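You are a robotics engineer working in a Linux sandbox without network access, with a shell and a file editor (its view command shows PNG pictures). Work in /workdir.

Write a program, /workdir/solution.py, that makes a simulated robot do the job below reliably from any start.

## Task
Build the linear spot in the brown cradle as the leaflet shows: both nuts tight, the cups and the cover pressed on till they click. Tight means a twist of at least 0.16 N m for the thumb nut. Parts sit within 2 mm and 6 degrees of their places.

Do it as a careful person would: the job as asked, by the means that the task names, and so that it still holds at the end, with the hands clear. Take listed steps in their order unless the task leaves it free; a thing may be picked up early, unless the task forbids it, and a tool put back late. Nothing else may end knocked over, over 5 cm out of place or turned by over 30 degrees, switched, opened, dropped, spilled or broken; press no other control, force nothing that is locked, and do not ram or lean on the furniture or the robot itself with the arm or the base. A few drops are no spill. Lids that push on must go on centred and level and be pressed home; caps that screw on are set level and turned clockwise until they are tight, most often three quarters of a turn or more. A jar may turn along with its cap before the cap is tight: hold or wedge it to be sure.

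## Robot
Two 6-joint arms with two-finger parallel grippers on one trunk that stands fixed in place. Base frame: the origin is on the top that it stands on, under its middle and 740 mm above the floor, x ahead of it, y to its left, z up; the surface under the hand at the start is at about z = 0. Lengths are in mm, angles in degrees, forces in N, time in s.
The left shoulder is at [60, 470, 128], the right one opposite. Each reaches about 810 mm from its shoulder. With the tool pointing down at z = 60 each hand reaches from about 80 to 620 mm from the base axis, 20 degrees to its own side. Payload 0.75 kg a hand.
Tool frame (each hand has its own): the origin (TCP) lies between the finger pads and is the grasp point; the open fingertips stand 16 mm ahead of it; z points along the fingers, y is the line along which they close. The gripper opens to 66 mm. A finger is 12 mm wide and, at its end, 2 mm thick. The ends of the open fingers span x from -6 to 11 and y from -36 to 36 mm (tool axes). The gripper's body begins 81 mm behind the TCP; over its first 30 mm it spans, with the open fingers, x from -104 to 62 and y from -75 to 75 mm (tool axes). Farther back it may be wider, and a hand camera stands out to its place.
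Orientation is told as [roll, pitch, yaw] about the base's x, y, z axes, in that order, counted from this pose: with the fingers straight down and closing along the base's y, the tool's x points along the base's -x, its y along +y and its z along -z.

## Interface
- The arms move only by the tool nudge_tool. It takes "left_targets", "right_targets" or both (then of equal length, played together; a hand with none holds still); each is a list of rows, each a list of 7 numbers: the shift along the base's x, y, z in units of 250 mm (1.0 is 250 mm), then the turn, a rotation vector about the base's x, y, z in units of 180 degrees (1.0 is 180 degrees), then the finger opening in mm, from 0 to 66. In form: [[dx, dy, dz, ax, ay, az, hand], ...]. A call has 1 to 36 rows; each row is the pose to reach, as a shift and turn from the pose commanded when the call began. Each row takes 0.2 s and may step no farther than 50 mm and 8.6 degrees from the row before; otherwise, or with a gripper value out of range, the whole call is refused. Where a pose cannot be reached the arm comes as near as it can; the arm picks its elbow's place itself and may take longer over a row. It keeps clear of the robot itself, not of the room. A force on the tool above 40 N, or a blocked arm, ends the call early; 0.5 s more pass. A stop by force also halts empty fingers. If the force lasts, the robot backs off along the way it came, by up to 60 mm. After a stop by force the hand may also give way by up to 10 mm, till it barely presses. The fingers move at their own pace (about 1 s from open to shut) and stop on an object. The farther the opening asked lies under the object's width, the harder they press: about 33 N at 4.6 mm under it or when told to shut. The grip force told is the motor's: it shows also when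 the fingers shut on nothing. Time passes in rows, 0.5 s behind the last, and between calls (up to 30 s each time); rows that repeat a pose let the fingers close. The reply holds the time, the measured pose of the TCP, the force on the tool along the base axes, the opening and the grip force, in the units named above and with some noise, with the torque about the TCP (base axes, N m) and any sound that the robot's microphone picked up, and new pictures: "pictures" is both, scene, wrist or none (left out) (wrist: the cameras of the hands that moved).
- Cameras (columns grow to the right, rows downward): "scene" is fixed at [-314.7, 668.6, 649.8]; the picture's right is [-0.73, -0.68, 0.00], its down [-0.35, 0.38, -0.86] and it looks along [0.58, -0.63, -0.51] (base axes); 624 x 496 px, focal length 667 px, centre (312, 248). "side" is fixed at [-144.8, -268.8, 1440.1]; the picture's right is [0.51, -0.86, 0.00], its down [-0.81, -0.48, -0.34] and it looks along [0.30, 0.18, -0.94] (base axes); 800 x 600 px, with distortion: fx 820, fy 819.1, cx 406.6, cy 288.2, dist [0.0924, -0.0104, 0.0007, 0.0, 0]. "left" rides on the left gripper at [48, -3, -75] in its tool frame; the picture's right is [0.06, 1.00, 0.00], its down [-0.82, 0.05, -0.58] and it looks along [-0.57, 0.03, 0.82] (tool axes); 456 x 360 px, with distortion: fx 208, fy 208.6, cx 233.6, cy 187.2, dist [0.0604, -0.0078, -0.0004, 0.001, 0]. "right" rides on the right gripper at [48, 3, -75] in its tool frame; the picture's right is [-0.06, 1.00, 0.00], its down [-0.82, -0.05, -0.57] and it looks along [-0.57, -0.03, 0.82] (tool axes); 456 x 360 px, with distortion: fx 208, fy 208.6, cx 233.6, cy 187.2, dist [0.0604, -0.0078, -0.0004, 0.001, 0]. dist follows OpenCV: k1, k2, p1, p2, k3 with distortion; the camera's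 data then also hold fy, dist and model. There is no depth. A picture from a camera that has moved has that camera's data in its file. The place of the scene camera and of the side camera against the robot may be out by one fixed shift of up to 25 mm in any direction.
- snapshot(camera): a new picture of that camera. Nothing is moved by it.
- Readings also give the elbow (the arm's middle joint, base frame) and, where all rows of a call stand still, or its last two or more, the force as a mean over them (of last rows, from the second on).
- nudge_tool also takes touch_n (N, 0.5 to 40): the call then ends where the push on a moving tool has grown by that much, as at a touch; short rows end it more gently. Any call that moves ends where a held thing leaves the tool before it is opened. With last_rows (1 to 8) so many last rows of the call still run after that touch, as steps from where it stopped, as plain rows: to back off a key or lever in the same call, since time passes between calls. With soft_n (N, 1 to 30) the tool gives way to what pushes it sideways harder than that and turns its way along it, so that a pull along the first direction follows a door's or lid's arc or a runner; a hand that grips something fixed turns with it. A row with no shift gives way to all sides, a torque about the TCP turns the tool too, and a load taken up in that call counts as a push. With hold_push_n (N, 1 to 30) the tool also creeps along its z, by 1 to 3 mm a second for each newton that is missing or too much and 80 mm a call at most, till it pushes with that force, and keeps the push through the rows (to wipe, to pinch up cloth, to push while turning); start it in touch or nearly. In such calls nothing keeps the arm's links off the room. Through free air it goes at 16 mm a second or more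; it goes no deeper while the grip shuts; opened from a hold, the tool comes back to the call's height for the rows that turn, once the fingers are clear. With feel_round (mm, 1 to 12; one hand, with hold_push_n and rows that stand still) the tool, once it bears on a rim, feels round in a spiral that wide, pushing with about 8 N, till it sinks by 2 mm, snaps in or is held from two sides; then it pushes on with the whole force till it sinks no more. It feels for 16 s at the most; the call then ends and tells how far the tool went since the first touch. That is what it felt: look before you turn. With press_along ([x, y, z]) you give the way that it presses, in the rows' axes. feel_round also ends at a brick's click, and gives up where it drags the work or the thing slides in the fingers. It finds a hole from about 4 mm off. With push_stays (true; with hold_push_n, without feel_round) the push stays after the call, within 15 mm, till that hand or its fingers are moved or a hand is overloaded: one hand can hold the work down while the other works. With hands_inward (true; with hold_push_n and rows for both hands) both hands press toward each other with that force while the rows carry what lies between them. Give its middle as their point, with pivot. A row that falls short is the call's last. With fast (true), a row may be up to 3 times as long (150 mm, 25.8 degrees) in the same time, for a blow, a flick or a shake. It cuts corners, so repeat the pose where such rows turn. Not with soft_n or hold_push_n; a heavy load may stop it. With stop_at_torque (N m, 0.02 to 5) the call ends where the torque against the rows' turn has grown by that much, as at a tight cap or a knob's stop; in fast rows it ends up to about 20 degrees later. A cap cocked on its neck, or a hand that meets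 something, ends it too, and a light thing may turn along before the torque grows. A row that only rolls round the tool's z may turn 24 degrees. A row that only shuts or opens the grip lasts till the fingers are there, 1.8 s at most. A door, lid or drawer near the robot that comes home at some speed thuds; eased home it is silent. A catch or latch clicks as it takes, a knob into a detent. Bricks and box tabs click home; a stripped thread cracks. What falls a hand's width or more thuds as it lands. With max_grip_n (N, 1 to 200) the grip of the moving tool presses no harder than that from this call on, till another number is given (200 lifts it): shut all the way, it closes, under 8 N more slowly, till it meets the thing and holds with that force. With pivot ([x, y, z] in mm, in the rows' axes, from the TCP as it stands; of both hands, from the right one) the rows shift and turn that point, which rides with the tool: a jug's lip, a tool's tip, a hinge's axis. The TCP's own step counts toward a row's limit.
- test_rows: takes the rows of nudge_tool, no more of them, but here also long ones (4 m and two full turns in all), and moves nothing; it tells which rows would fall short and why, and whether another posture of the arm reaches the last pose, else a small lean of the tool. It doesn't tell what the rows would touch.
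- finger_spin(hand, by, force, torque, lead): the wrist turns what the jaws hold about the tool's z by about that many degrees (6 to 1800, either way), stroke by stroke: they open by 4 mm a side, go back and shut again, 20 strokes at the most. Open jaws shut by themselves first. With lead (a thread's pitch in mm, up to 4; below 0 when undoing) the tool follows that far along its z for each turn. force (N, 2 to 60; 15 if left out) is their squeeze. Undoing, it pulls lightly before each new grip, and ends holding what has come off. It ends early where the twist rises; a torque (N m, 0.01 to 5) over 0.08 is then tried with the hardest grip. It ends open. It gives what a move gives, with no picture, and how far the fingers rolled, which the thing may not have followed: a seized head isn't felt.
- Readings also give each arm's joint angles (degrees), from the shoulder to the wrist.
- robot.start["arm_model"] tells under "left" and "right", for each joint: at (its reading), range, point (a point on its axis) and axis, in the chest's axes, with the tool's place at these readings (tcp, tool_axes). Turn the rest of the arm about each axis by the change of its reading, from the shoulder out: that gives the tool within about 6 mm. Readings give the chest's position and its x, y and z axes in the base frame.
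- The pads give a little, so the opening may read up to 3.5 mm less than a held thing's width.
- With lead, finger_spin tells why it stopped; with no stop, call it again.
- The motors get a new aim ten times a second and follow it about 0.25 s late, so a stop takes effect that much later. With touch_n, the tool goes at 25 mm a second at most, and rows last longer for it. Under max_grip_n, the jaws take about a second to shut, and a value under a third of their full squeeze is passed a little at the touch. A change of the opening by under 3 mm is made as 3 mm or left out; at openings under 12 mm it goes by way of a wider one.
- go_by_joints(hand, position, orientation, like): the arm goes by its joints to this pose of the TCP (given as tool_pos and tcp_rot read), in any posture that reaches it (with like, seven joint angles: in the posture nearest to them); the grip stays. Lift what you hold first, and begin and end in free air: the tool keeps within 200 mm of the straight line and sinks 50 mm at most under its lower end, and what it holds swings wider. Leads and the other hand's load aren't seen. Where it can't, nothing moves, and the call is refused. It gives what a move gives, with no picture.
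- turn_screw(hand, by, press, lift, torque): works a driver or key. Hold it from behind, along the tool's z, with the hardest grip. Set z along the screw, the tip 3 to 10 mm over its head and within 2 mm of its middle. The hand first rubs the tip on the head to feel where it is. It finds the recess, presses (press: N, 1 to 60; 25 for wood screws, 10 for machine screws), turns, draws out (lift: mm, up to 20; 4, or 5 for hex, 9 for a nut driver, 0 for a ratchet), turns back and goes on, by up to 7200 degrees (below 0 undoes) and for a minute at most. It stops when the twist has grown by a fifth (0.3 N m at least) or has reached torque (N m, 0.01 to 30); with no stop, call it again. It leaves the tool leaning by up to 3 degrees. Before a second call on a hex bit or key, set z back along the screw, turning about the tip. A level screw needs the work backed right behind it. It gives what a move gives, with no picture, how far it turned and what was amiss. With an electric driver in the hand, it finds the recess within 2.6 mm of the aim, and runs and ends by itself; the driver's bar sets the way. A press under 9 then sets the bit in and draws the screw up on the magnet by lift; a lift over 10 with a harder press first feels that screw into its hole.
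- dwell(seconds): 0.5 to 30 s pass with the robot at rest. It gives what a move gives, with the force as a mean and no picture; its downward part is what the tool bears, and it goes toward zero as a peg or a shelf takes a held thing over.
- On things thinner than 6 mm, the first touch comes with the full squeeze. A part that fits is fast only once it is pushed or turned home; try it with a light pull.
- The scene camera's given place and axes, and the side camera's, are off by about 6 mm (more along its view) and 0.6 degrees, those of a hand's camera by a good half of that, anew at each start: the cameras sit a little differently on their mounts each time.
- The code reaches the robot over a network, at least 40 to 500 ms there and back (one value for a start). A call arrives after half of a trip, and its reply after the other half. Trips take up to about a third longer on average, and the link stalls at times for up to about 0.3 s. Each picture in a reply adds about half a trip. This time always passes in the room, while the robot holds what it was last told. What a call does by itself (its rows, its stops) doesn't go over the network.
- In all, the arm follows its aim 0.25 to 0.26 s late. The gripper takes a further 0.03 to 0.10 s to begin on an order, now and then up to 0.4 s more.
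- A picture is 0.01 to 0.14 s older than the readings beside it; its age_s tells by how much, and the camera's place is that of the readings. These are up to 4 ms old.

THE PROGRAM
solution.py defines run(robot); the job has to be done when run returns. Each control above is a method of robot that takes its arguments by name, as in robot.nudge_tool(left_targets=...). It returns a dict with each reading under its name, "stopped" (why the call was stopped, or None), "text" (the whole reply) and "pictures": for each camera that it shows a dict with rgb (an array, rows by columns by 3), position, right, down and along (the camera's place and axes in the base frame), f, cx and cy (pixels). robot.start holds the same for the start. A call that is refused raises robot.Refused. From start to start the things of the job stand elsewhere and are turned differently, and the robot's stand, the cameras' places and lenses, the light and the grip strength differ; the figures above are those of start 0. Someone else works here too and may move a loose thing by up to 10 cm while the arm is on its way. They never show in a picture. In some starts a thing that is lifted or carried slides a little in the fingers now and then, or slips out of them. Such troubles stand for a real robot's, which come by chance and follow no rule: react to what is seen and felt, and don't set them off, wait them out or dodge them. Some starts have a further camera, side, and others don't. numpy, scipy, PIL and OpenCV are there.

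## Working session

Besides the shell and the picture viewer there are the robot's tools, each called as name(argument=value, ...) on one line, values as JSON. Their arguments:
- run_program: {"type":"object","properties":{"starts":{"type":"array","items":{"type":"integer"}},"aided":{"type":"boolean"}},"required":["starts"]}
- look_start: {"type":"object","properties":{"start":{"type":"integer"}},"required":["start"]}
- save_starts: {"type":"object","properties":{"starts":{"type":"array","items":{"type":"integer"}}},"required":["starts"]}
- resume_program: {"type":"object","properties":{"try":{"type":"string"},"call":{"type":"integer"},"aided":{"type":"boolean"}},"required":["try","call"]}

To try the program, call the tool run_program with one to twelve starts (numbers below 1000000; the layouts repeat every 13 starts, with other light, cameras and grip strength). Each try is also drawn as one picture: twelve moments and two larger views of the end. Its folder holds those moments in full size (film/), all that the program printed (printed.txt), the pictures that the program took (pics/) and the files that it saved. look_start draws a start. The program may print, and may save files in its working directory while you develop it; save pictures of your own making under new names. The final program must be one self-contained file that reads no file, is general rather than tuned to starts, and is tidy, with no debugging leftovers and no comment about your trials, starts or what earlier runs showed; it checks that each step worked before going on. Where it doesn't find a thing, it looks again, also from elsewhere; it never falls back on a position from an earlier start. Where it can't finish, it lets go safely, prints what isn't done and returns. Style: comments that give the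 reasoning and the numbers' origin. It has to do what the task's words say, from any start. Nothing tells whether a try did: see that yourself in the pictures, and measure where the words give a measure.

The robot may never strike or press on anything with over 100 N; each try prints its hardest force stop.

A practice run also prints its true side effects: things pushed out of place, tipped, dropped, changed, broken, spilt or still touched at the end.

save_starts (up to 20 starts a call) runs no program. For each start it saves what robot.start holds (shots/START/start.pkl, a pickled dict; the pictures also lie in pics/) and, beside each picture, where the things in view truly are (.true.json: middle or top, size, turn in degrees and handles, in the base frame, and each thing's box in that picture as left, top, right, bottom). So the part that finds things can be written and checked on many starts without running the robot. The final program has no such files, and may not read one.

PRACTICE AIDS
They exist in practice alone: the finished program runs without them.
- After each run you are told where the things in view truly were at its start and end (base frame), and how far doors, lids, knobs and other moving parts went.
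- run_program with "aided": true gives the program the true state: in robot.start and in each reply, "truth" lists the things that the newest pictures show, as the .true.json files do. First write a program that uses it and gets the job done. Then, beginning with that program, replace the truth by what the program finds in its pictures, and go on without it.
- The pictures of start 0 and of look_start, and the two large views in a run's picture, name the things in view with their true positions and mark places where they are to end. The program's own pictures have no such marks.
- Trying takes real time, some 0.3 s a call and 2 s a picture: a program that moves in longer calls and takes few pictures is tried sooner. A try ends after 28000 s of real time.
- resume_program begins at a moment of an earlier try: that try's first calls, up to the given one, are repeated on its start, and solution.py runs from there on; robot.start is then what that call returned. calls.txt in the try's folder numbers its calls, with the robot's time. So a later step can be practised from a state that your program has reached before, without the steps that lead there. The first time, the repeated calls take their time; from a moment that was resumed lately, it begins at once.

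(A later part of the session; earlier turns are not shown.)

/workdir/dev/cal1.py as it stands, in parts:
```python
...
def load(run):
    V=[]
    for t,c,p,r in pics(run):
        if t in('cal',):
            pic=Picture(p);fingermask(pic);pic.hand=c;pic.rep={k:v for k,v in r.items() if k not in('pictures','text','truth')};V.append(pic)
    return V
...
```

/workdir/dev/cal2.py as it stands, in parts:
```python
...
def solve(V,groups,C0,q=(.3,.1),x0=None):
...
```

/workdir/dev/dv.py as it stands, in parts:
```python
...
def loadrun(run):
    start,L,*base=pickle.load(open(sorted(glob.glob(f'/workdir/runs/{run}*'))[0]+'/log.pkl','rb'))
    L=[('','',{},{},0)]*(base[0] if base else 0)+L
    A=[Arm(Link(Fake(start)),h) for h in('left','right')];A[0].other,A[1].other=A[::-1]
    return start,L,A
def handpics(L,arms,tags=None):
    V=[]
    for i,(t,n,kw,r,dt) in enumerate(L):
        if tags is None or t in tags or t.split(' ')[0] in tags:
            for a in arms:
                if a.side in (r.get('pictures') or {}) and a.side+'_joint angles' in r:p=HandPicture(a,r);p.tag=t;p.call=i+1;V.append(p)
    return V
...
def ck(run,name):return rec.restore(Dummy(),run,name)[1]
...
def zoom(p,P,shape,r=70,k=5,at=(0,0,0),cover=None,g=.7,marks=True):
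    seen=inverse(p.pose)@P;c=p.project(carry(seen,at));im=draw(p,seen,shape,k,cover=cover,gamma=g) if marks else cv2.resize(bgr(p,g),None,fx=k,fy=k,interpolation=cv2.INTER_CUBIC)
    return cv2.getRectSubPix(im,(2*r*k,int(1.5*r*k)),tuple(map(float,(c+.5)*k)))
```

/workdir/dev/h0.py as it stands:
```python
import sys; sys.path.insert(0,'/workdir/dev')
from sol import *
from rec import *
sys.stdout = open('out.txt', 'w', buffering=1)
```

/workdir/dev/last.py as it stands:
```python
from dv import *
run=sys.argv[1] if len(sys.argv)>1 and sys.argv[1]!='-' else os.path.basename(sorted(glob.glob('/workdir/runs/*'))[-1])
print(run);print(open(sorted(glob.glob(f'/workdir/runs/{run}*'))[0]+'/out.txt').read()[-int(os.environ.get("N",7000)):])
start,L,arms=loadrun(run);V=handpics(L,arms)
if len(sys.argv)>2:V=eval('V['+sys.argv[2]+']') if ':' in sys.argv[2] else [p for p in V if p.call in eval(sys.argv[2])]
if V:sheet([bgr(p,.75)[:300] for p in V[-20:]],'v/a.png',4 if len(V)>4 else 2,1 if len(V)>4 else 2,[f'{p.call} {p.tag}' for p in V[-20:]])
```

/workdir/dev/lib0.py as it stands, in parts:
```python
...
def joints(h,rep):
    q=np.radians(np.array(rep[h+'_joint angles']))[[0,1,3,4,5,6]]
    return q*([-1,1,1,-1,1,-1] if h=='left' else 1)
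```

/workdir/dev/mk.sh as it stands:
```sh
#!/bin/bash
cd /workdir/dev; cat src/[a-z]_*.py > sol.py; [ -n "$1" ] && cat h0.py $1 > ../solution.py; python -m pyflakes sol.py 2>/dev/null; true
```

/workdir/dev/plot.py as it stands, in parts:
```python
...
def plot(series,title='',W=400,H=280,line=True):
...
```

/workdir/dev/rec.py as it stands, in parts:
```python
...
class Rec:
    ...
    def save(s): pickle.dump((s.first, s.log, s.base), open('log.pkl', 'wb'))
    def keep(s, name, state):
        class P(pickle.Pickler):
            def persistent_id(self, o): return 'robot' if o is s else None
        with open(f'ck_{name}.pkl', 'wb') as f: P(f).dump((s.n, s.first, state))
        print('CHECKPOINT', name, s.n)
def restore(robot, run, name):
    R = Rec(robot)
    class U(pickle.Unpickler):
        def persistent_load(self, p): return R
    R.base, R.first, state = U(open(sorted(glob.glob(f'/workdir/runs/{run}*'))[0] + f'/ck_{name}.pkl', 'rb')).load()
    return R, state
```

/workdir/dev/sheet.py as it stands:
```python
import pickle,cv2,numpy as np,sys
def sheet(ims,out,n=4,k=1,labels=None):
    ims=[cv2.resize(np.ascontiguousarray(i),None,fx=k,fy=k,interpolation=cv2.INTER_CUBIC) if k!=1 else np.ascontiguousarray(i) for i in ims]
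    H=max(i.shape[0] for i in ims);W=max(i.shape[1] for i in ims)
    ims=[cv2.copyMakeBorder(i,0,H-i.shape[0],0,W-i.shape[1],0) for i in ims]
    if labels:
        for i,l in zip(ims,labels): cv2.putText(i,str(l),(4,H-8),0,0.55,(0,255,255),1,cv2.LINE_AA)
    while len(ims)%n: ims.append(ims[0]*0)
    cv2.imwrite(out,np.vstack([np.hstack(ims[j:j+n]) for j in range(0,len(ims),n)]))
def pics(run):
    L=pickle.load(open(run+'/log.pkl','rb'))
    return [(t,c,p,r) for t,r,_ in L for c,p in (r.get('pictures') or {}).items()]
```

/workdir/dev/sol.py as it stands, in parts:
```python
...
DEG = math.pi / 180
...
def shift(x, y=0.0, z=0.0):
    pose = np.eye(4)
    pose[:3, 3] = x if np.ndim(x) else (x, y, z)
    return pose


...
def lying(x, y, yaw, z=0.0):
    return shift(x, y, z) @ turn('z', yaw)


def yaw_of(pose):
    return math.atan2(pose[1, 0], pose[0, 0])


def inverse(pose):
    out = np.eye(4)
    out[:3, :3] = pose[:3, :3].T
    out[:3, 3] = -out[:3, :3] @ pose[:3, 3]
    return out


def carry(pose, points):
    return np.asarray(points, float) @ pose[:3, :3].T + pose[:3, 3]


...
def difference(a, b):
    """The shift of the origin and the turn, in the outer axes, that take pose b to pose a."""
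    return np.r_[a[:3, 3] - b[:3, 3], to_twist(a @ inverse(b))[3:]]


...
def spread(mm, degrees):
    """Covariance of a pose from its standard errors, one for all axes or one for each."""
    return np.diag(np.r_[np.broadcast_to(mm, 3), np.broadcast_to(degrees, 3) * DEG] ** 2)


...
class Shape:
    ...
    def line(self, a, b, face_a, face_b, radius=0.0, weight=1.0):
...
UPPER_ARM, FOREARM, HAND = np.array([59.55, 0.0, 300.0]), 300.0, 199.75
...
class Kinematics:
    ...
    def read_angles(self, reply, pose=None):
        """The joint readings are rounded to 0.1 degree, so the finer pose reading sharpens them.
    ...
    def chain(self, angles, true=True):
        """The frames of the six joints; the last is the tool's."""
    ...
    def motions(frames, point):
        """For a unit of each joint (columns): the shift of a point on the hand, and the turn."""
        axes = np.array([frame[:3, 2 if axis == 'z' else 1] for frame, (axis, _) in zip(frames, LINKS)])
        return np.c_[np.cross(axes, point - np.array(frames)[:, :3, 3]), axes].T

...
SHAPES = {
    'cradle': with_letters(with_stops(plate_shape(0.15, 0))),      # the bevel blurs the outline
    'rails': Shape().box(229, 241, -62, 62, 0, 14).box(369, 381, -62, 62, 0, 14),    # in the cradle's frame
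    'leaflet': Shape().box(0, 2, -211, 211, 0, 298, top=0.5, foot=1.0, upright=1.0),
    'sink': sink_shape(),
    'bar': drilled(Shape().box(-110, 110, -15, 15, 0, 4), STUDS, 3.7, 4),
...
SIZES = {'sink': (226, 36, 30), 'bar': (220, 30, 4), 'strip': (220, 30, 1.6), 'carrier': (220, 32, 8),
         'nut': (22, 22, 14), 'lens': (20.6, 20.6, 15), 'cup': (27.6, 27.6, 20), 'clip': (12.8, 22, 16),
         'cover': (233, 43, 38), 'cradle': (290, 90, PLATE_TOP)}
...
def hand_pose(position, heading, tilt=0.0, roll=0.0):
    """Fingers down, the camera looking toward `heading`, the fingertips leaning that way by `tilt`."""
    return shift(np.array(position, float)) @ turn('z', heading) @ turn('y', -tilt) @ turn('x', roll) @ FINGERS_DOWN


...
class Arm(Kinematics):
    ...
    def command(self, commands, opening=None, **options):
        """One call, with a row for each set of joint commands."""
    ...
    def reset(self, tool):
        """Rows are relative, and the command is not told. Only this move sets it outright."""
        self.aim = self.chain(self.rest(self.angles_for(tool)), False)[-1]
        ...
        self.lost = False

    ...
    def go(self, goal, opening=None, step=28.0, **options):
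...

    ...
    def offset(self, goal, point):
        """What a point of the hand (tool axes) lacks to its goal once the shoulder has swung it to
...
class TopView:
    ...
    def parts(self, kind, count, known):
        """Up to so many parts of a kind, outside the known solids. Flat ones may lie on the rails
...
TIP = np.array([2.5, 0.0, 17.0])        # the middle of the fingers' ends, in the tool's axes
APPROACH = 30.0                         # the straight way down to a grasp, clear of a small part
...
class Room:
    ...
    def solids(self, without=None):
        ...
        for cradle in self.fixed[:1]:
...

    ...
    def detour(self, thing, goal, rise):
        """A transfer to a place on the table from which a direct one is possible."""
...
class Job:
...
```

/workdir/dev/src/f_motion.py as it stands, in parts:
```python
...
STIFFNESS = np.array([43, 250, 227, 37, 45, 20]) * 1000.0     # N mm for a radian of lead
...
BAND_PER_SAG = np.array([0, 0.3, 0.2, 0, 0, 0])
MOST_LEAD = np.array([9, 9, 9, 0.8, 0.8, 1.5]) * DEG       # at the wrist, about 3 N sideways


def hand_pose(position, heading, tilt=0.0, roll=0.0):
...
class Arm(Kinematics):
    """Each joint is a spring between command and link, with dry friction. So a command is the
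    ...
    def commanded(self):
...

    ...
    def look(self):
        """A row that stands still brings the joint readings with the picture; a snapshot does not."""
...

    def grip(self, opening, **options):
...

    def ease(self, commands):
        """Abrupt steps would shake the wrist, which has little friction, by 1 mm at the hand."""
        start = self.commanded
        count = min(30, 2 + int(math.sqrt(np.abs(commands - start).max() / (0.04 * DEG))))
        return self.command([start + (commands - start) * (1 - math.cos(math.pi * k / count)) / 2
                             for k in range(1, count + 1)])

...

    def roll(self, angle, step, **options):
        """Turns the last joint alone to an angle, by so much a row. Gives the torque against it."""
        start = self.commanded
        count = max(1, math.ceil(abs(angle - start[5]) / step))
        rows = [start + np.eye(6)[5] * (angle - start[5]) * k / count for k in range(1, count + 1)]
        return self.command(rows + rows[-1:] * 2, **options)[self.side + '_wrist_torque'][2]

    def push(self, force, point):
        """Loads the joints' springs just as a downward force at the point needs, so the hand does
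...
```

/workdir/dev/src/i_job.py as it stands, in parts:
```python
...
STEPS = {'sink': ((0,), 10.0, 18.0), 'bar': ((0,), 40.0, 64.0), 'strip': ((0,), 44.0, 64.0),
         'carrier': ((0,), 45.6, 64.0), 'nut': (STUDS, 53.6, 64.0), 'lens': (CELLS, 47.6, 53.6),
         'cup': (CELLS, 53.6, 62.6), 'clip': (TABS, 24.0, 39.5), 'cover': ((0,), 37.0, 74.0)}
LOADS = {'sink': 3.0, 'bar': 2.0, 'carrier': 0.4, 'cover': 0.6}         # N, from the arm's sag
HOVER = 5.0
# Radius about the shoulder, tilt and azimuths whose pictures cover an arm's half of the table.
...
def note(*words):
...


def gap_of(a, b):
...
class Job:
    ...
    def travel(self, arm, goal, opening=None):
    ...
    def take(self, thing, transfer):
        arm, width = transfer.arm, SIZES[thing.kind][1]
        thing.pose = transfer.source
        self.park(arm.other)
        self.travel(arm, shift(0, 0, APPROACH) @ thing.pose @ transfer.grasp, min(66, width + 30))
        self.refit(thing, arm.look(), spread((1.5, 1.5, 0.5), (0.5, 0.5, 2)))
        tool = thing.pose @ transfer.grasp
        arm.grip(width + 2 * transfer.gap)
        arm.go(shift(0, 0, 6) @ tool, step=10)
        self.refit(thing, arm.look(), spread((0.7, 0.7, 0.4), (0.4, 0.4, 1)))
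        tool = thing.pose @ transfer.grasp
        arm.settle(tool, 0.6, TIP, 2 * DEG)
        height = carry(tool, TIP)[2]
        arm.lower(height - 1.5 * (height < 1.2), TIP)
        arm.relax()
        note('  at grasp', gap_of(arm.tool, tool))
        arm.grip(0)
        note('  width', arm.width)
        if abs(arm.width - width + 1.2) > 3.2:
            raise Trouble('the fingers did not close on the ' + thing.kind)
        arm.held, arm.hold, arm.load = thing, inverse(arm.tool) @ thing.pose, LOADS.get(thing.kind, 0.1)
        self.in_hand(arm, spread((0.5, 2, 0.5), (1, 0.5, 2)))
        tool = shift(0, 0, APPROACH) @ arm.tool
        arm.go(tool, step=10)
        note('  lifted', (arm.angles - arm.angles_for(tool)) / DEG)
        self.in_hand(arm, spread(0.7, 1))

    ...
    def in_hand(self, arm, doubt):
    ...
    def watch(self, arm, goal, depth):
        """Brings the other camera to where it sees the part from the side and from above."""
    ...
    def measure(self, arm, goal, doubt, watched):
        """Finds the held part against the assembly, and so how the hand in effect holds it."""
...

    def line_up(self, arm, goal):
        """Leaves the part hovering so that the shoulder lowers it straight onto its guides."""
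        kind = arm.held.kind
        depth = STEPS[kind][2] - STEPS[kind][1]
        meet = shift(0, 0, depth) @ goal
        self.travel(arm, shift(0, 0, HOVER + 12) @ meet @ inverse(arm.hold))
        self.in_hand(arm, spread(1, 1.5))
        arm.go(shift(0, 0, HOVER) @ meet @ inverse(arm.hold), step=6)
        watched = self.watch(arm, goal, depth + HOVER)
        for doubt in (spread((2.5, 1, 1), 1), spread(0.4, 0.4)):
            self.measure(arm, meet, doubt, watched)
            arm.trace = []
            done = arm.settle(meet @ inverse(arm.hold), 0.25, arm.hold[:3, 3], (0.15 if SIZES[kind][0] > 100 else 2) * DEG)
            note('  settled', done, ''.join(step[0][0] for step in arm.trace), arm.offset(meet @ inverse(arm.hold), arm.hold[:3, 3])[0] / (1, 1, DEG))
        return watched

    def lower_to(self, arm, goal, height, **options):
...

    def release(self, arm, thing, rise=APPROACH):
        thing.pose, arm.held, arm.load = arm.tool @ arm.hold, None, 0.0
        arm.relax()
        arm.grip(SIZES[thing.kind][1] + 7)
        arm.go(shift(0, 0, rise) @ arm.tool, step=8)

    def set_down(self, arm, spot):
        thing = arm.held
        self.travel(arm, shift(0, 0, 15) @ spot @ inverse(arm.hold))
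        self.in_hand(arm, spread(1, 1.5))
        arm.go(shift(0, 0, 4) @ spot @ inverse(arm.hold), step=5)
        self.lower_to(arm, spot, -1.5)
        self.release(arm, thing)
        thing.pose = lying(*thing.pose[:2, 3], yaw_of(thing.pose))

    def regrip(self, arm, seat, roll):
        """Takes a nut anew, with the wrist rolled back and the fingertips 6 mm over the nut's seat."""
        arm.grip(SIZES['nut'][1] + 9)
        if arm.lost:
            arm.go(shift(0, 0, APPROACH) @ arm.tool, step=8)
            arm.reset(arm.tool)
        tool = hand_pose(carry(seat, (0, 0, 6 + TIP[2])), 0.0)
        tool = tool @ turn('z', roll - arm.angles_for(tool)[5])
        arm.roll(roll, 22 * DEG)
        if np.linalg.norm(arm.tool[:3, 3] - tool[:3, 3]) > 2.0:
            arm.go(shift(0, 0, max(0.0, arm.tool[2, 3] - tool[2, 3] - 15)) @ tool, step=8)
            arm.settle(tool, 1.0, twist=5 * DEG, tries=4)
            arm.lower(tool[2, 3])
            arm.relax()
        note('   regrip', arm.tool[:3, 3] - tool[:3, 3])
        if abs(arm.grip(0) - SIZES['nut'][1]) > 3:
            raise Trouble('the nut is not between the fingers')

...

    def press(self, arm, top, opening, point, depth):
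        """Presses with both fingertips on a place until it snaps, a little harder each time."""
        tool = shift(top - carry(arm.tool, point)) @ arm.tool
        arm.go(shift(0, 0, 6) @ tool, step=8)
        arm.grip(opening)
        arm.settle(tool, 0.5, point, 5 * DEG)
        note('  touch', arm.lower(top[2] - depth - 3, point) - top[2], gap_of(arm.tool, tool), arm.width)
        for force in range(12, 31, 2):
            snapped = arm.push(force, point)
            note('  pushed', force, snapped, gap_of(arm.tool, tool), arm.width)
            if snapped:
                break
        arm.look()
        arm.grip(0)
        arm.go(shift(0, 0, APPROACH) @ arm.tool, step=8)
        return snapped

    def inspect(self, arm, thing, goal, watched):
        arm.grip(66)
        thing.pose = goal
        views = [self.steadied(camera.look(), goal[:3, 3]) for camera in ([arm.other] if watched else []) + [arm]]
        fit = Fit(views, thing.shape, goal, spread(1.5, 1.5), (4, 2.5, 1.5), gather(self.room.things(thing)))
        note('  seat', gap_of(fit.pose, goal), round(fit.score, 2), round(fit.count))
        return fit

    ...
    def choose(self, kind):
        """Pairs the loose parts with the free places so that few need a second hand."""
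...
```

```bash
cd /workdir/dev; cat > x8.py <<'E'
def run(robot):
  R=Rec(robot);job=Job(R);arm=job.arms[1]
  try:
    arm.reset(hand_pose((330,-110,135),1.0,5*DEG));R.dwell(seconds=30);arm.command([])
    for j,st,n in ((4,.05,20),(3,.05,20),(0,.04,20),(1,.06,24),(2,.05,20)):
      a0=arm.angles;c0=arm.commanded;E=np.eye(6)[j];out=[]
      for k in list(range(1,n+1))+list(range(n-1,-n//2,-1))+list(range(-n//2,1)):
        arm.command([c0+E*k*st*DEG]);out.append(np.r_[k*st,(arm.angles-a0)/DEG])
      pickle.dump(out,open(f'j{j}.pkl','wb'))
  except Exception: print(traceback.format_exc())
  finally:R.save()
E
./mk.sh x8.py; cat plot.py
```

```text
import numpy as np, cv2
COL=[(200,0,0),(0,0,220),(0,150,0),(0,140,220),(160,0,160),(140,140,0),(0,0,0),(120,120,120)]
def plot(series,title='',W=400,H=280,line=True):
    im=np.full((H,W,3),255,np.uint8)
    xs=np.concatenate([s[0] for s in series]);ys=np.concatenate([s[1] for s in series])
    x0,x1,y0,y1=xs.min(),xs.max()+1e-9,ys.min(),ys.max()+1e-9
    f=lambda x,y:(int(45+(x-x0)/(x1-x0)*(W-55)),int(H-20-(y-y0)/(y1-y0)*(H-40)))
    for k in range(5):
        y=y0+(y1-y0)*k/4;x=x0+(x1-x0)*k/4
        cv2.line(im,f(x0,y),f(x1,y),(225,225,225));cv2.line(im,f(x,y0),f(x,y1),(225,225,225))
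        cv2.putText(im,'%.3g'%y,(0,f(x0,y)[1]),0,.36,(0,0,0));cv2.putText(im,'%.3g'%x,(f(x,y0)[0]-18,H-5),0,.36,(0,0,0))
    for i,(x,y) in enumerate(series):
        P=[f(a,b) for a,b in zip(x,y)]
        for p in P: cv2.circle(im,p,2,COL[i%8],-1)
        if line:
            for p,q in zip(P,P[1:]): cv2.line(im,p,q,COL[i%8],1,cv2.LINE_AA)
    cv2.putText(im,title,(50,13),0,.45,(0,0,0))
    return im
```

run_program(starts=[0])

```text
start 0: the program ran to its end; ended at 278 s after 315 calls; force stops 0; side effects: none; picture: runs/030_start0/film.png
truly, at the start (base frame, mm): heat sink middle [77.0, 219.0, 27.0], turned 77.0 degrees; copper bar middle [220.0, 327.0, 2.0], turned -98.0 degrees; led strip middle [362.0, 295.0, 15.0], turned -90.0 degrees; lens carrier middle [450.0, 237.0, 4.0], turned 155.0 degrees; spring clip middle [563.0, -363.0, 8.0], turned 99.0 degrees; spring clip middle [292.0, -386.0, 8.0], turned -79.0 degrees; cell lens middle [113.0, -3.0, 8.0], turned -161.0 degrees; cell lens middle [256.0, -12.0, 8.0], turned -151.0 degrees; cell lens middle [467.0, -465.0, 8.0], turned 14.0 degrees; cell lens middle [462.0, 24.0, 8.0], turned -163.0 degrees; thumb nut middle [268.0, 160.0, 7.0], turned 98.0 degrees; thumb nut middle [434.0, 72.0, 7.0], turned 114.0 degrees; glare cup middle [491.0, -43.0, 10.0], turned -69.0 degrees; glare cup middle [385.0, -164.0, 10.0], turned -94.0 degrees; glare cup middle [219.0, -342.0, 10.0], turned 174.0 degrees; glare cup middle [325.0, -279.0, 10.0], turned 169.0 degrees
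truly, at the end (base frame, mm): heat sink middle [77.0, 219.0, 27.0], turned 77.0 degrees; copper bar middle [220.0, 327.0, 2.0], turned -98.0 degrees; led strip middle [362.0, 295.0, 15.0], turned -90.0 degrees; lens carrier middle [450.0, 237.0, 4.0], turned 155.0 degrees; spring clip middle [563.0, -363.0, 8.0], turned 99.0 degrees; spring clip middle [292.0, -386.0, 8.0], turned -79.0 degrees; cell lens middle [113.0, -3.0, 8.0], turned -161.0 degrees; cell lens middle [256.0, -12.0, 8.0], turned -151.0 degrees; cell lens middle [467.0, -465.0, 8.0], turned 14.0 degrees; cell lens middle [462.0, 24.0, 8.0], turned -163.0 degrees; thumb nut middle [268.0, 160.0, 7.0], turned 98.0 degrees; thumb nut middle [434.0, 72.0, 7.0], turned 114.0 degrees; glare cup middle [491.0, -43.0, 10.0], turned -69.0 degrees; glare cup middle [385.0, -164.0, 10.0], turned -94.0 degrees; glare cup middle [219.0, -342.0, 10.0], turned 174.0 degrees; glare cup middle [325.0, -279.0, 10.0], turned 169.0 degrees
```

```bash
cd /workdir/dev; cat > t.py <<'E'
from dv import *
from plot import plot
ims=[]
for j in (4,3,0,1,2):
    o=np.array(pickle.load(open(f'../runs/030_start0/j{j}.pkl','rb')));x=np.arange(len(o))
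    ims.append(plot([(x,o[:,1+k]) for k in range(6)]+[(x,o[:,0])],f'j{j} blue0 red1 green2 orange3 purple4 teal5',W=560,H=330))
sheet(ims,'v/a.png',3)
E
python t.py
```

```text
(no output)
```

View /workdir/dev/v/a.png

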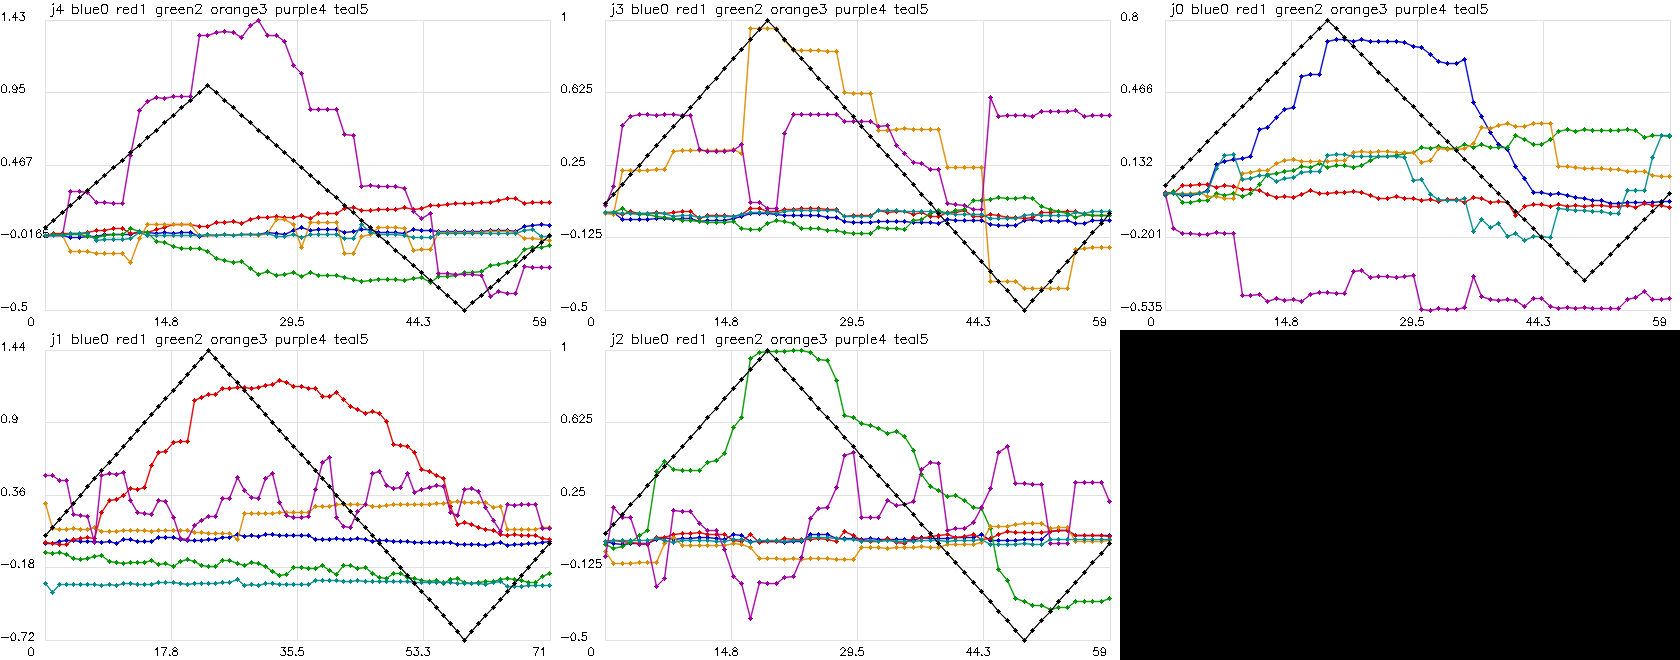

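```bash
cd /workdir/dev; cat > x8.py <<'E'
def shake(arm,t,A,n,per,circ):
    c=arm.commanded;rows=[]
    for k in range(n):
        a=A*(1-k/n)*DEG;ph=2*math.pi*k/per+.8
        d=np.array([0,0,0,math.sin(ph) if circ else math.cos(ph),math.cos(ph),1.5*math.cos(ph)])*a*(1.4 if per==4 else 1.45)
        rows.append(c+(t-c)*min(1,(k+1)/(n/3))+d)
    arm.command(rows+[t])
def run(robot):
  R=Rec(robot);job=Job(R);arm=job.arms[1];rng=np.random.default_rng(0);P=np.array([2.5,0,17])
  try:
    for name,T in (('mid',hand_pose((330,-110,135),1.0,5*DEG)),('far',hand_pose((330,40,110),math.pi/2,25*DEG))):
      arm.reset(T)
      for A,n,per,circ in ((.3,16,4,0),(.3,12,4,1),(.3,8,2,0),(.45,12,2,0),(.2,12,4,1),(.45,20,4,1)):
        out=[]
        for k in range(4):
          arm.go(shift(*rng.uniform(-6,6,2),12)@T,step=8);arm.go(T,step=6)
          G=shift(*rng.uniform(-1,1,2),-7)@T;e=[np.hypot(*arm.offset(G,P)[0][:2])];z=[]
          for it in range(7):
            gap,ch=arm.offset(G,P);t=arm.commanded+ch*(1 if it==0 else .6)
            if it==3:t[1]+=.45*DEG
            if it>3:t[1]+=.25*DEG
            shake(arm,t,A,n,per,circ);e.append(np.hypot(*arm.offset(G,P)[0][:2]));z.append(carry(arm.tool,P)[2]-carry(G,P)[2])
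          out.append(e+z)
        out=np.array(out);print(name,A,n,per,circ,'rms',np.sqrt((out[:,:8]**2).mean(0)),'max %.1f'%out[:,3:8].max(),'z',out[:,10:].mean(0).round(1))
  except Exception: print(traceback.format_exc())
  finally:R.save()
E
./mk.sh x8.py
```

```text
(no output)
```

run_program(starts=[0,3])

```text
start 0: the program ran to its end; ended at 667 s after 218 calls; force stops 0; side effects: none; picture: runs/031_start0/film.png
truly, at the start (base frame, mm): heat sink middle [77.0, 219.0, 27.0], turned 77.0 degrees; copper bar middle [220.0, 327.0, 2.0], turned -98.0 degrees; led strip middle [362.0, 295.0, 15.0], turned -90.0 degrees; lens carrier middle [450.0, 237.0, 4.0], turned 155.0 degrees; spring clip middle [563.0, -363.0, 8.0], turned 99.0 degrees; spring clip middle [292.0, -386.0, 8.0], turned -79.0 degrees; cell lens middle [113.0, -3.0, 8.0], turned -161.0 degrees; cell lens middle [256.0, -12.0, 8.0], turned -151.0 degrees; cell lens middle [467.0, -465.0, 8.0], turned 14.0 degrees; cell lens middle [462.0, 24.0, 8.0], turned -163.0 degrees; thumb nut middle [268.0, 160.0, 7.0], turned 98.0 degrees; thumb nut middle [434.0, 72.0, 7.0], turned 114.0 degrees; glare cup middle [491.0, -43.0, 10.0], turned -69.0 degrees; glare cup middle [385.0, -164.0, 10.0], turned -94.0 degrees; glare cup middle [219.0, -342.0, 10.0], turned 174.0 degrees; glare cup middle [325.0, -279.0, 10.0], turned 169.0 degrees
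truly, at the end (base frame, mm): heat sink middle [77.0, 219.0, 27.0], turned 77.0 degrees; copper bar middle [220.0, 327.0, 2.0], turned -98.0 degrees; led strip middle [362.0, 295.0, 15.0], turned -90.0 degrees; lens carrier middle [450.0, 237.0, 4.0], turned 155.0 degrees; spring clip middle [563.0, -363.0, 8.0], turned 99.0 degrees; spring clip middle [292.0, -386.0, 8.0], turned -79.0 degrees; cell lens middle [113.0, -3.0, 8.0], turned -161.0 degrees; cell lens middle [256.0, -12.0, 8.0], turned -151.0 degrees; cell lens middle [467.0, -465.0, 8.0], turned 14.0 degrees; cell lens middle [462.0, 24.0, 8.0], turned -163.0 degrees; thumb nut middle [268.0, 160.0, 7.0], turned 98.0 degrees; thumb nut middle [434.0, 72.0, 7.0], turned 114.0 degrees; glare cup middle [491.0, -43.0, 10.0], turned -69.0 degrees; glare cup middle [385.0, -164.0, 10.0], turned -94.0 degrees; glare cup middle [219.0, -342.0, 10.0], turned 174.0 degrees; glare cup middle [325.0, -279.0, 10.0], turned 169.0 degrees

start 3: the program ran to its end; ended at 741 s after 218 calls; force stops 0; side effects: none; picture: runs/031_start3/film.png
truly, at the start (base frame, mm): heat sink middle [218.0, 367.0, 27.0], turned -95.0 degrees; copper bar middle [357.0, 332.0, 16.0], turned -86.0 degrees; led strip middle [412.0, 345.0, 15.0], turned -90.0 degrees; lens carrier middle [462.0, 312.0, 4.0], turned 90.0 degrees; spring clip middle [429.0, -149.0, 8.0], turned 57.0 degrees; spring clip middle [189.0, -88.0, 8.0], turned -75.0 degrees; cell lens middle [344.0, -167.0, 8.0], turned 20.0 degrees; cell lens middle [287.0, 178.0, 8.0], turned -98.0 degrees; cell lens middle [364.0, -313.0, 8.0], turned 115.0 degrees; cell lens middle [383.0, -507.0, 8.0], turned 85.0 degrees; thumb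 nut middle [250.0, -2.0, 7.0], turned -138.0 degrees; thumb nut middle [135.0, 50.0, 7.0], turned -103.0 degrees; glare cup middle [209.0, -345.0, 10.0], turned 40.0 degrees; glare cup middle [288.0, -431.0, 10.0], turned 121.0 degrees; glare cup middle [443.0, -427.0, 10.0], turned 26.0 degrees; glare cup middle [476.0, -255.0, 10.0], turned 168.0 degrees
truly, at the end (base frame, mm): heat sink middle [218.0, 367.0, 27.0], turned -95.0 degrees; copper bar middle [357.0, 332.0, 16.0], turned -86.0 degrees; led strip middle [412.0, 345.0, 15.0], turned -90.0 degrees; lens carrier middle [462.0, 312.0, 4.0], turned 90.0 degrees; spring clip middle [429.0, -149.0, 8.0], turned 57.0 degrees; spring clip middle [189.0, -88.0, 8.0], turned -75.0 degrees; cell lens middle [344.0, -167.0, 8.0], turned 20.0 degrees; cell lens middle [287.0, 178.0, 8.0], turned -98.0 degrees; cell lens middle [440.0, -15.0, 8.0], turned 75.0 degrees; cell lens middle [383.0, -507.0, 8.0], turned 85.0 degrees; thumb nut middle [250.0, -2.0, 7.0], turned -138.0 degrees; thumb nut middle [135.0, 50.0, 7.0], turned -103.0 degrees; glare cup middle [209.0, -345.0, 10.0], turned 40.0 degrees; glare cup middle [288.0, -431.0, 10.0], turned 121.0 degrees; glare cup middle [443.0, -427.0, 10.0], turned 26.0 degrees; glare cup middle [476.0, -255.0, 10.0], turned 168.0 degrees
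```

```bash
cd /workdir/dev; cat ../runs/031*/out.txt
```

```text
mid 0.3 16 4 0 rms [2.01 1.25 0.78 0.77 0.86 1.03 0.8  0.74] max 1.7 z [7.2 6.9 5.1 3.  0.9]
mid 0.3 12 4 1 rms [1.19 0.8  0.61 0.57 0.4  0.46 0.74 0.63] max 1.0 z [7.4 6.9 5.3 3.5 1. ]
mid 0.3 8 2 0 rms [1.14 0.85 0.84 0.56 0.55 0.73 0.73 0.45] max 1.3 z [7.7 6.9 5.8 3.7 1.9]
mid 0.45 12 2 0 rms [2.21 1.19 0.67 0.64 0.85 0.56 0.57 0.81] max 1.2 z [7.  6.8 5.  3.3 1.4]
mid 0.2 12 4 1 rms [1.32 0.76 0.84 0.49 0.38 0.85 0.88 1.04] max 1.7 z [7.3 6.9 5.  2.2 0.9]
mid 0.45 20 4 1 rms [1.47 0.77 0.83 0.48 0.54 0.51 0.51 0.33] max 0.8 z [7.3 6.2 4.  2.8 0.8]
REFUSED 217 go_by_joints it found no way there; nothing moved
Traceback (most recent call last):
  File "solution.py", line 16, in run
    arm.reset(T)
    ~~~~~~~~~^^^
  File "/workdir/dev/sol.py", line 866, in reset
    self.link.call('go_by_joints', hand=self.side, position=self.aim[:3, 3].tolist(), orientation=orientation.tolist())
    ~~~~~~~~~~~~~~^^^^^^^^^^^^^^^^^^^^^^^^^^^^^^^^^^^^^^^^^^^^^^^^^^^^^^^^^^^^^^^^^^^^^^^^^^^^^^^^^^^^^^^^^^^^^^^^^^^^^
  File "/workdir/dev/sol.py", line 746, in call
    self.reply = getattr(self.robot, name)(**arguments)
                 ~~~~~~~~~~~~~~~~~~~~~~~~~^^^^^^^^^^^^^
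  File "/workdir/dev/rec.py", line 12, in call
    try: rep = f(**kw)
               ~^^^^^^
Refused: it found no way there; nothing moved

mid 0.3 16 4 0 rms [1.08 0.69 0.71 0.38 1.11 0.45 0.46 0.54] max 1.9 z [7.5 7.3 5.1 3.3 1.2]
mid 0.3 12 4 1 rms [2.03 0.8  0.75 0.5  0.4  0.61 0.63 0.47] max 1.1 z [7.6 7.3 5.6 3.2 1.7]
mid 0.3 8 2 0 rms [1.76 0.89 0.86 0.81 0.62 0.68 0.63 0.54] max 1.3 z [7.4 7.2 5.9 4.1 2.4]
mid 0.45 12 2 0 rms [1.96 0.89 0.35 0.34 0.7  1.08 0.74 0.68] max 1.7 z [7.  7.  5.5 3.8 1.4]
mid 0.2 12 4 1 rms [2.11 0.93 0.99 0.86 0.75 0.51 1.15 0.58] max 1.7 z [7.7 7.7 5.8 3.5 2. ]
mid 0.45 20 4 1 rms [2.02 0.58 0.85 0.34 0.5  0.51 1.01 0.71] max 1.2 z [7.7 6.9 5.6 3.5 1.2]
REFUSED 217 go_by_joints it found no way there; nothing moved
Traceback (most recent call last):
  File "solution.py", line 16, in run
    arm.reset(T)
    ~~~~~~~~~^^^
  File "/workdir/dev/sol.py", line 866, in reset
    self.link.call('go_by_joints', hand=self.side, position=self.aim[:3, 3].tolist(), orientation=orientation.tolist())
    ~~~~~~~~~~~~~~^^^^^^^^^^^^^^^^^^^^^^^^^^^^^^^^^^^^^^^^^^^^^^^^^^^^^^^^^^^^^^^^^^^^^^^^^^^^^^^^^^^^^^^^^^^^^^^^^^^^^
  File "/workdir/dev/sol.py", line 746, in call
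    self.reply = getattr(self.robot, name)(**arguments)
                 ~~~~~~~~~~~~~~~~~~~~~~~~~^^^^^^^^^^^^^
  File "/workdir/dev/rec.py", line 12, in call
    try: rep = f(**kw)
               ~^^^^^^
Refused: it found no way there; nothing moved
```

```bash
cd /workdir/dev
python - <<'E'
s=open('src/f_motion.py').read()
a=s.index("    def ease(self, commands):");b=s.index("    def roll(self, angle")
new='''    def ease(self, commands, sway=0.0):
        """Blends into new commands. The wrist's joints stick, then jump by 1 to 2 mm at the hand;
        swayed in a shrinking spiral of so many mm they come to rest within 0.5 mm instead."""
        start = self.commanded
        count = max(4 if sway else 2, 1 + int(np.abs(commands - start).sum() / (3 * DEG)))
        rows = [start + (commands - start) * min(1, k / count) for k in range(1, max(count, 12 * bool(sway)) + 2)]
        for k, row in enumerate(rows[:12]):
            phase = (k + 0.5) * math.pi / 2
            row[3:] += np.array([math.sin(phase), math.cos(phase), math.cos(phase)]) * sway / HAND * (1 - k / 12)
        return self.command(rows)

    def relax(self):
        """Takes all lead off the joints."""
        self.ease(self.rest(self.angles))

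    def offset(self, goal, point):
        """What a point of the hand (tool axes) lacks to its goal once the shoulder has swung it to
        the goal's height (x, y and turn about z), and the wrist's turns that would make it up."""
        frames = self.chain(self.angles)
        here = frames[-1] @ shift(np.array(point, float))
        slopes = self.motions(frames, here[:3, 3])
        level = (np.eye(6) - np.outer(slopes[:, 1], np.eye(6)[2]) / slopes[2, 1])[[0, 1, 5]]
        gap = level @ difference(goal @ shift(np.array(point, float)), here)
        return gap, np.r_[0, 0, 0, np.linalg.solve(level @ slopes[:, 3:], gap)]

    def steered(self, goal, point):
        """The commands with the wrist's moved on toward the goal's line. The three big joints are
        too coarse for this, and are left as they stick."""
        rest = self.rest(self.angles)
        return rest + np.clip(self.commanded + 0.65 * self.offset(goal, point)[1] - rest, -MOST_LEAD, MOST_LEAD)

    def settle(self, goal, point, within=0.5, twist=1.0 * DEG):
        """Lines a point of the hand up over its goal. Gives the mm by which it is still off."""
        for attempt in range(8):
            gap = self.offset(goal, point)[0]
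            if np.hypot(*gap[:2]) < within and abs(gap[2]) < twist:
                break
            if np.hypot(*gap[:2]) > 3.0 and attempt < 2:
                self.go(shift(0, 0, max(6.0, self.tool[2, 3] - goal[2, 3])) @ goal, step=4)
            else:
                self.ease(self.steered(goal, point), SWAY)
        return np.hypot(*self.offset(goal, point)[0][:2])

    def lower(self, goal, point, height=0.0, force=4.0, sway=SWAY):
        """Lets a point of the hand down by the shoulder to so many mm over its goal, or till it is
        held up with about that force. Above the goal the wrist keeps it in line; below, guides do.
        Gives the height reached."""
        before = math.inf
        for _ in range(20):
            angles = self.angles
            frames = self.chain(angles)
            here = carry(frames[-1], point)
            over, lever = here[2] - carry(goal, point)[2], -self.motions(frames, here)[2, 1]
            rest, band = self.rest(angles)[1], self.band(angles)[1]
            lead, most = self.commanded[1] - rest, band + force * lever / STIFFNESS[1]
            if over < height + 0.6 or (lead > most - 0.05 * DEG and before - over < 0.3):
                break
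            commands = self.steered(goal, point) if over > 0 else self.commanded
            lead = max(lead, 0.2 * band) + (0.6 + 0.6 * (over - height)) / lever
            commands[1], before = rest + min(lead, most), over
            self.ease(commands, sway)
        # With its lead left on, the shoulder would creep on by 0.3 mm a second.
        self.ease(self.commanded - np.eye(6)[1] * lead)
        return carry(self.tool, point)[2] - carry(goal, point)[2]

'''
s=s[:a]+new+s[b:]
s=s.replace("# at the wrist, about 3 N sideways\n","# at the wrist, about 3 N sideways\nSWAY = 1.7              # mm at the hand; just enough to break the wrist loose\n")
open('src/f_motion.py','w').write(s)

s=open('src/i_job.py').read()
s=s.replace("""        arm.settle(tool, 0.6, TIP, 2 * DEG)
        height = carry(tool, TIP)[2]
        arm.lower(height - 1.5 * (height < 1.2), TIP)
""","""        arm.settle(tool, TIP, 1.0, 2 * DEG)
        arm.lower(tool, TIP, -1.5 * (carry(tool, TIP)[2] < 1.2), 2.0)
""")
a=s.index("    def line_up(self");b=s.index("    def release(self")
s=s[:a]+'''    def line_up(self, arm, meet, watched):
        """Leaves the part hovering so that the shoulder lowers it straight onto its guides."""
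        twist = (0.25 if SIZES[arm.held.kind][0] > 100 else 1.5) * DEG
        arm.go(shift(0, 0, HOVER) @ meet @ inverse(arm.hold), step=6)
        for doubt, within in ((spread((2.5, 1, 1), 1), 0.9), (spread(0.4, 0.4), 0.45)):
            self.measure(arm, meet, doubt, watched)
            arm.settle(meet @ inverse(arm.hold), arm.hold[:3, 3], within, twist)
            note('  settled', self.link.robot.n, arm.offset(meet @ inverse(arm.hold), arm.hold[:3, 3])[0] / (1, 1, DEG))

    def lower_part(self, arm, place, height, force=4.0, sway=SWAY):
        """Gives the height of the held part over a place, after lowering it toward a height."""
        reached = arm.lower(place @ inverse(arm.hold), arm.hold[:3, 3], height, force, sway)
        note('  lowered to', height, self.link.robot.n, gap_of(arm.tool @ arm.hold, place), self.link.reply[arm.side + '_wrist_force'])
        return reached

'''+s[b:]
s=s.replace("        self.lower_to(arm, spot, -1.5)\n","        self.lower_part(arm, spot, -1.5, 2.0, 0.0)\n")
s=s.replace("""            arm.settle(tool, 1.0, twist=5 * DEG, tries=4)
            arm.lower(tool[2, 3])
""","""            arm.settle(tool, np.zeros(3), 1.0, 5 * DEG)
            arm.lower(tool, np.zeros(3))
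""")
a=s.index("    def press(self");b=s.index("    def inspect(self")
s=s[:a]+'''    def press(self, arm, top, opening, point):
        """Presses with both fingertips on a place until it snaps, a little harder each time."""
        tool = shift(top - carry(arm.tool, point)) @ arm.tool
        arm.go(shift(0, 0, 7) @ tool, step=8)
        arm.grip(opening)
        off = arm.settle(tool, point, 0.5, 5 * DEG)
        depth = -arm.lower(tool, point, -7, 3.0)
        note('  touch', off, depth, gap_of(arm.tool, tool), arm.width)
        arm.look()
        start = carry(arm.tool, point)
        for force in range(12, 31, 2):
            snapped = arm.push(force, point)
            note('  pushed', force, snapped, carry(arm.tool, point) - start, arm.width)
            if snapped or np.linalg.norm(carry(arm.tool, point)[:2] - start[:2]) > 3:
                break
        arm.look()
        arm.grip(opening - 4)
        arm.go(shift(0, 0, APPROACH) @ arm.tool, step=8)
        return snapped

'''+s[b:]
s=s.replace("HOVER = 5.0","HOVER = 6.0")
open('src/i_job.py','w').write(s)
E
cat > x7.py <<'E'
def pick(R,job,kind):
      for attempt in range(4):
        thing,goal,tr=job.choose(kind);direct=tr is not None
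        if tr is None:
          t0=time.time();tr=job.room.detour(thing,goal,STEPS[kind][2]-STEPS[kind][1]+17);print('DETOUR',time.time()-t0)
        arm=tr.arm;print(kind,R.n,round(job.link.reply['t']),arm.side,tr.cost,thing.pose[:3,3],tr.goal[:3,3],'tilt',math.degrees(math.acos(-tr.grasp[2,2])),tr.gap)
        try: job.take(thing,tr)
        except Trouble as e:
          print(e);job.travel(arm,shift(0,0,120)@arm.tool,66);job.room.loose.remove(thing);job.room.loose+=TopView([arm.look()]).parts(kind,1,job.room.solids());continue
        if direct:return thing,tr.goal,arm
        job.set_down(arm,tr.goal)
def hover(job,arm,goal):
      kind=arm.held.kind;d=STEPS[kind][2]-STEPS[kind][1];meet=shift(0,0,d)@goal
      job.travel(arm,shift(0,0,HOVER+12)@meet@inverse(arm.hold));job.in_hand(arm,spread(1,1.5));w=job.watch(arm,goal,d+HOVER);job.line_up(arm,meet,w);return w,meet
def done(R,job,arm,thing,goal,w,name):
      f=job.inspect(arm,thing,goal,w);thing.pose=lying(*f.pose[:2,3],yaw_of(f.pose),goal[2,3]);job.room.loose.remove(thing);job.room.built.append(thing)
      R.keep(name,job)
import time
def run(robot):
  R,(job,arm,thing,goal,w)=restore(robot,'026_start0','cup4_on')
  try:
    assert job.press(arm,carry(goal,(0,0,21)),15,np.array([5,0,17.]));done(R,job,arm,thing,goal,w,'cup4')
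    for k in range(2):
      R.tag=name=f'clip{k}';thing,goal,arm=pick(R,job,'clip');w,meet=hover(job,arm,goal);R.keep(name+'_hover',(job,arm,goal,w))
      job.lower_part(arm,meet,-5);job.lower_part(arm,meet,-17)
      arm.look();job.release(arm,thing);done(R,job,arm,thing,goal,w,name)
    R.tag=name='cover';thing,goal,arm=pick(R,job,'cover');w,meet=hover(job,arm,goal);R.keep(name+'_hover',(job,arm,goal,w))
  except Exception: print(traceback.format_exc())
  finally:R.save()
E
./mk.sh x7.py
```

```text
(no output)
```

resume_program(try="026_start0", call=1018)

```text
start 0: the program ran to its end; ended at 2555 s after 20 calls; force stops 0; side effects: none; picture: runs/032_start0/film.png
truly, at the start (base frame, mm): heat sink middle [77.0, 219.0, 27.0], turned 77.0 degrees; copper bar middle [220.0, 327.0, 2.0], turned -98.0 degrees; led strip middle [362.0, 295.0, 15.0], turned -90.0 degrees; lens carrier middle [450.0, 237.0, 4.0], turned 155.0 degrees; spring clip middle [563.0, -363.0, 8.0], turned 99.0 degrees; spring clip middle [292.0, -386.0, 8.0], turned -79.0 degrees; cell lens middle [113.0, -3.0, 8.0], turned -161.0 degrees; cell lens middle [256.0, -12.0, 8.0], turned -151.0 degrees; cell lens middle [467.0, -465.0, 8.0], turned 14.0 degrees; cell lens middle [462.0, 24.0, 8.0], turned -163.0 degrees; thumb nut middle [268.0, 160.0, 7.0], turned 98.0 degrees; thumb nut middle [434.0, 72.0, 7.0], turned 114.0 degrees; glare cup middle [491.0, -43.0, 10.0], turned -69.0 degrees; glare cup middle [385.0, -164.0, 10.0], turned -94.0 degrees; glare cup middle [219.0, -342.0, 10.0], turned 174.0 degrees; glare cup middle [325.0, -279.0, 10.0], turned 169.0 degrees
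truly, at the end (base frame, mm): heat sink middle [330.0, -10.0, 37.0], turned 90.0 degrees; copper bar middle [330.0, -11.0, 42.0], turned -90.0 degrees; led strip middle [330.0, -11.0, 45.0], turned -90.0 degrees; lens carrier middle [330.0, -11.0, 50.0], turned 90.0 degrees; spring clip middle [563.0, -363.0, 8.0], turned 99.0 degrees; spring clip middle [292.0, -386.0, 8.0], turned -79.0 degrees; cell lens middle [330.0, 53.0, 55.0], turned 50.0 degrees; cell lens middle [330.0, 21.0, 55.0], turned 108.0 degrees; thumb nut middle [330.0, 88.0, 61.0], turned 134.0 degrees; thumb nut middle [330.0, -108.0, 61.0], turned 86.0 degrees; glare cup middle [330.0, 53.0, 65.0], turned -16.0 degrees; glare cup middle [330.0, -11.0, 64.0], turned 16.0 degrees; glare cup middle [330.0, -75.0, 64.0], turned -69.0 degrees; glare cup middle [330.0, -43.0, 64.0], turned -80.0 degrees; glare cup middle [330.0, 21.0, 64.0], turned 50.0 degrees; spot cover middle [439.0, -305.0, 19.0], turned -91.0 degrees
```

```bash
cd /workdir/dev; N=9000 python last.py
```

```text
032_start0
  touch 0.34571003205257084 2.6483737279896786 [-1.09  0.45  3.41 -0.22  0.51  0.16] 14.5
  pushed 12 False [-0.95 -0.19  0.3 ] 14.9
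  pushed 14 False [-1.46 -0.66  0.43] 14.9
  pushed 16 False [-1.62 -1.25  0.32] 14.9
  pushed 18 False [-1.72 -2.24  0.62] 14.5
  pushed 20 False [-1.77 -2.49  0.09] 13.2
Traceback (most recent call last):
  File "solution.py", line 26, in run
    assert job.press(arm,carry(goal,(0,0,21)),15,np.array([5,0,17.]));done(R,job,arm,thing,goal,w,'cup4')
           ~~~~~~~~~^^^^^^^^^^^^^^^^^^^^^^^^^^^^^^^^^^^^^^^^^^^^^^^^^
AssertionError
```

```bash
cd /workdir/dev; cat > t.py <<'E'
from dv import *
st=ck('026_start0','cup4_on');job,arm,thing,goal,w=st
start,L,_=loadrun('032_start0');V=handpics(L,job.arms)
print(arm.side,arm.tool,arm.angles/DEG,goal[:3,3])
for i,(t,n,kw,r,dt) in enumerate(L):
    if r: a=arm.read_angles(r);print(i+1,a/DEG,carry(arm.chain(a)[-1],(5,0,17))-carry(goal,(0,0,21)),r[arm.side+'_wrist_force'],r[arm.side+'_grip_width'],r[arm.side+'_gripper_force'])
sheet([zoom(p,goal,SHAPES['cup'],60,6,(0,0,15),marks=False,g=.5) for p in V],'v/a.png',2)
E
python t.py
```

```text
right [[ -0.25  -0.96   0.1  329.25]
 [ -0.87   0.27   0.41  47.02]
 [ -0.42   0.02  -0.91  92.59]
 [  0.     0.     0.     1.  ]] [ 60.06  32.49  72.09   9.7   50.77 -19.88] [330.55  50.25  53.6 ]
1019 [ 60.03  32.46  70.88   9.56  52.2  -19.76] [-0.34 -0.07  6.65] [0.1, 0.2, -1.6] 35.0 0.0
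1020 [ 60.02  32.44  70.9    9.71  52.09 -19.86] [-0.47  0.35  6.97] [-1.2, 1.7, -0.8] 14.9 0.1
1021 [ 60.02  32.43  70.9    9.64  51.89 -19.84] [0.18 0.81 7.27] [-0.3, -1.0, -0.6] 14.9 0.1
1022 [ 60.    32.85  70.87   9.63  52.07 -19.78] [-0.12 -0.    2.95] [-2.5, -2.5, 0.3] 14.9 0.0
1023 [ 60.    33.4   70.8    9.69  51.98 -19.58] [-0.22  0.2  -2.13] [-1.1, -2.4, 0.5] 14.9 0.1
1024 [ 60.09  33.59  70.54   9.57  51.82 -19.41] [ 0.14  1.81 -2.23] [1.2, 2.1, 3.3] 14.9 0.0
1025 [ 60.09  33.63  70.55   9.52  51.79 -19.39] [ 0.25  1.78 -2.61] [-0.3, -1.5, 4.7] 14.5 0.0
1026 [ 60.14  33.7   70.44   9.46  51.8  -19.44] [ 0.12  2.27 -2.72] [-1.1, -0.3, 7.2] 14.5 0.1
1027 [ 60.13  33.75  70.34   9.51  51.94 -19.41] [ 0.06  2.28 -2.76] [-0.9, -1.2, 6.6] 14.5 0.0
1028 [ 60.09  33.77  70.3    9.62  51.99 -19.47] [ 0.11  2.24 -2.75] [-1.6, -3.2, 6.3] 14.5 0.1
1029 [ 60.08  33.66  70.53   9.71  51.7  -19.65] [ 0.05  2.34 -2.65] [1.7, 3.7, 5.1] 14.5 0.0
1030 [ 60.08  33.66  70.53   9.74  51.72 -19.66] [-0.07  2.35 -2.65] [2.0, 3.4, 3.5] 14.5 0.0
1031 [ 60.06  33.68  70.39  10.01  52.1  -19.79] [-1.02  2.15 -2.36] [-0.9, -1.2, -0.3] 14.9 0.1
1032 [ 60.05  33.72  70.23  10.1   52.49 -19.91] [-1.54  1.69 -2.23] [-0.7, -0.1, -0.6] 14.9 0.1
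1033 [ 59.99  33.78  70.09  10.22  52.85 -20.16] [-1.7   1.1  -2.34] [-0.8, -1.2, -0.3] 14.9 0.1
1034 [ 59.88  33.81  69.9   10.4   53.37 -20.39] [-1.79  0.11 -2.03] [-1.6, -2.2, -0.6] 14.5 0.0
1035 [ 59.82  33.96  69.69  10.53  53.69 -20.5 ] [-1.84 -0.14 -2.56] [-0.5, 0.6, 0.5] 13.2 0.0
1036 [ 59.82  33.93  69.71  10.52  53.69 -20.5 ] [-1.86 -0.17 -2.34] [-0.7, 0.9, -1.3] 13.2 0.1
1037 [ 59.79  33.91  69.71  10.6   53.69 -20.58] [-1.77 -0.25 -2.25] [1.0, 1.5, -0.2] 13.5 0.2
1038 [ 59.79  32.5   65.93  10.02  58.89 -19.68] [-1.9  -0.77 29.68] [-0.3, -0.2, -0.2] 11.2 0.1
```

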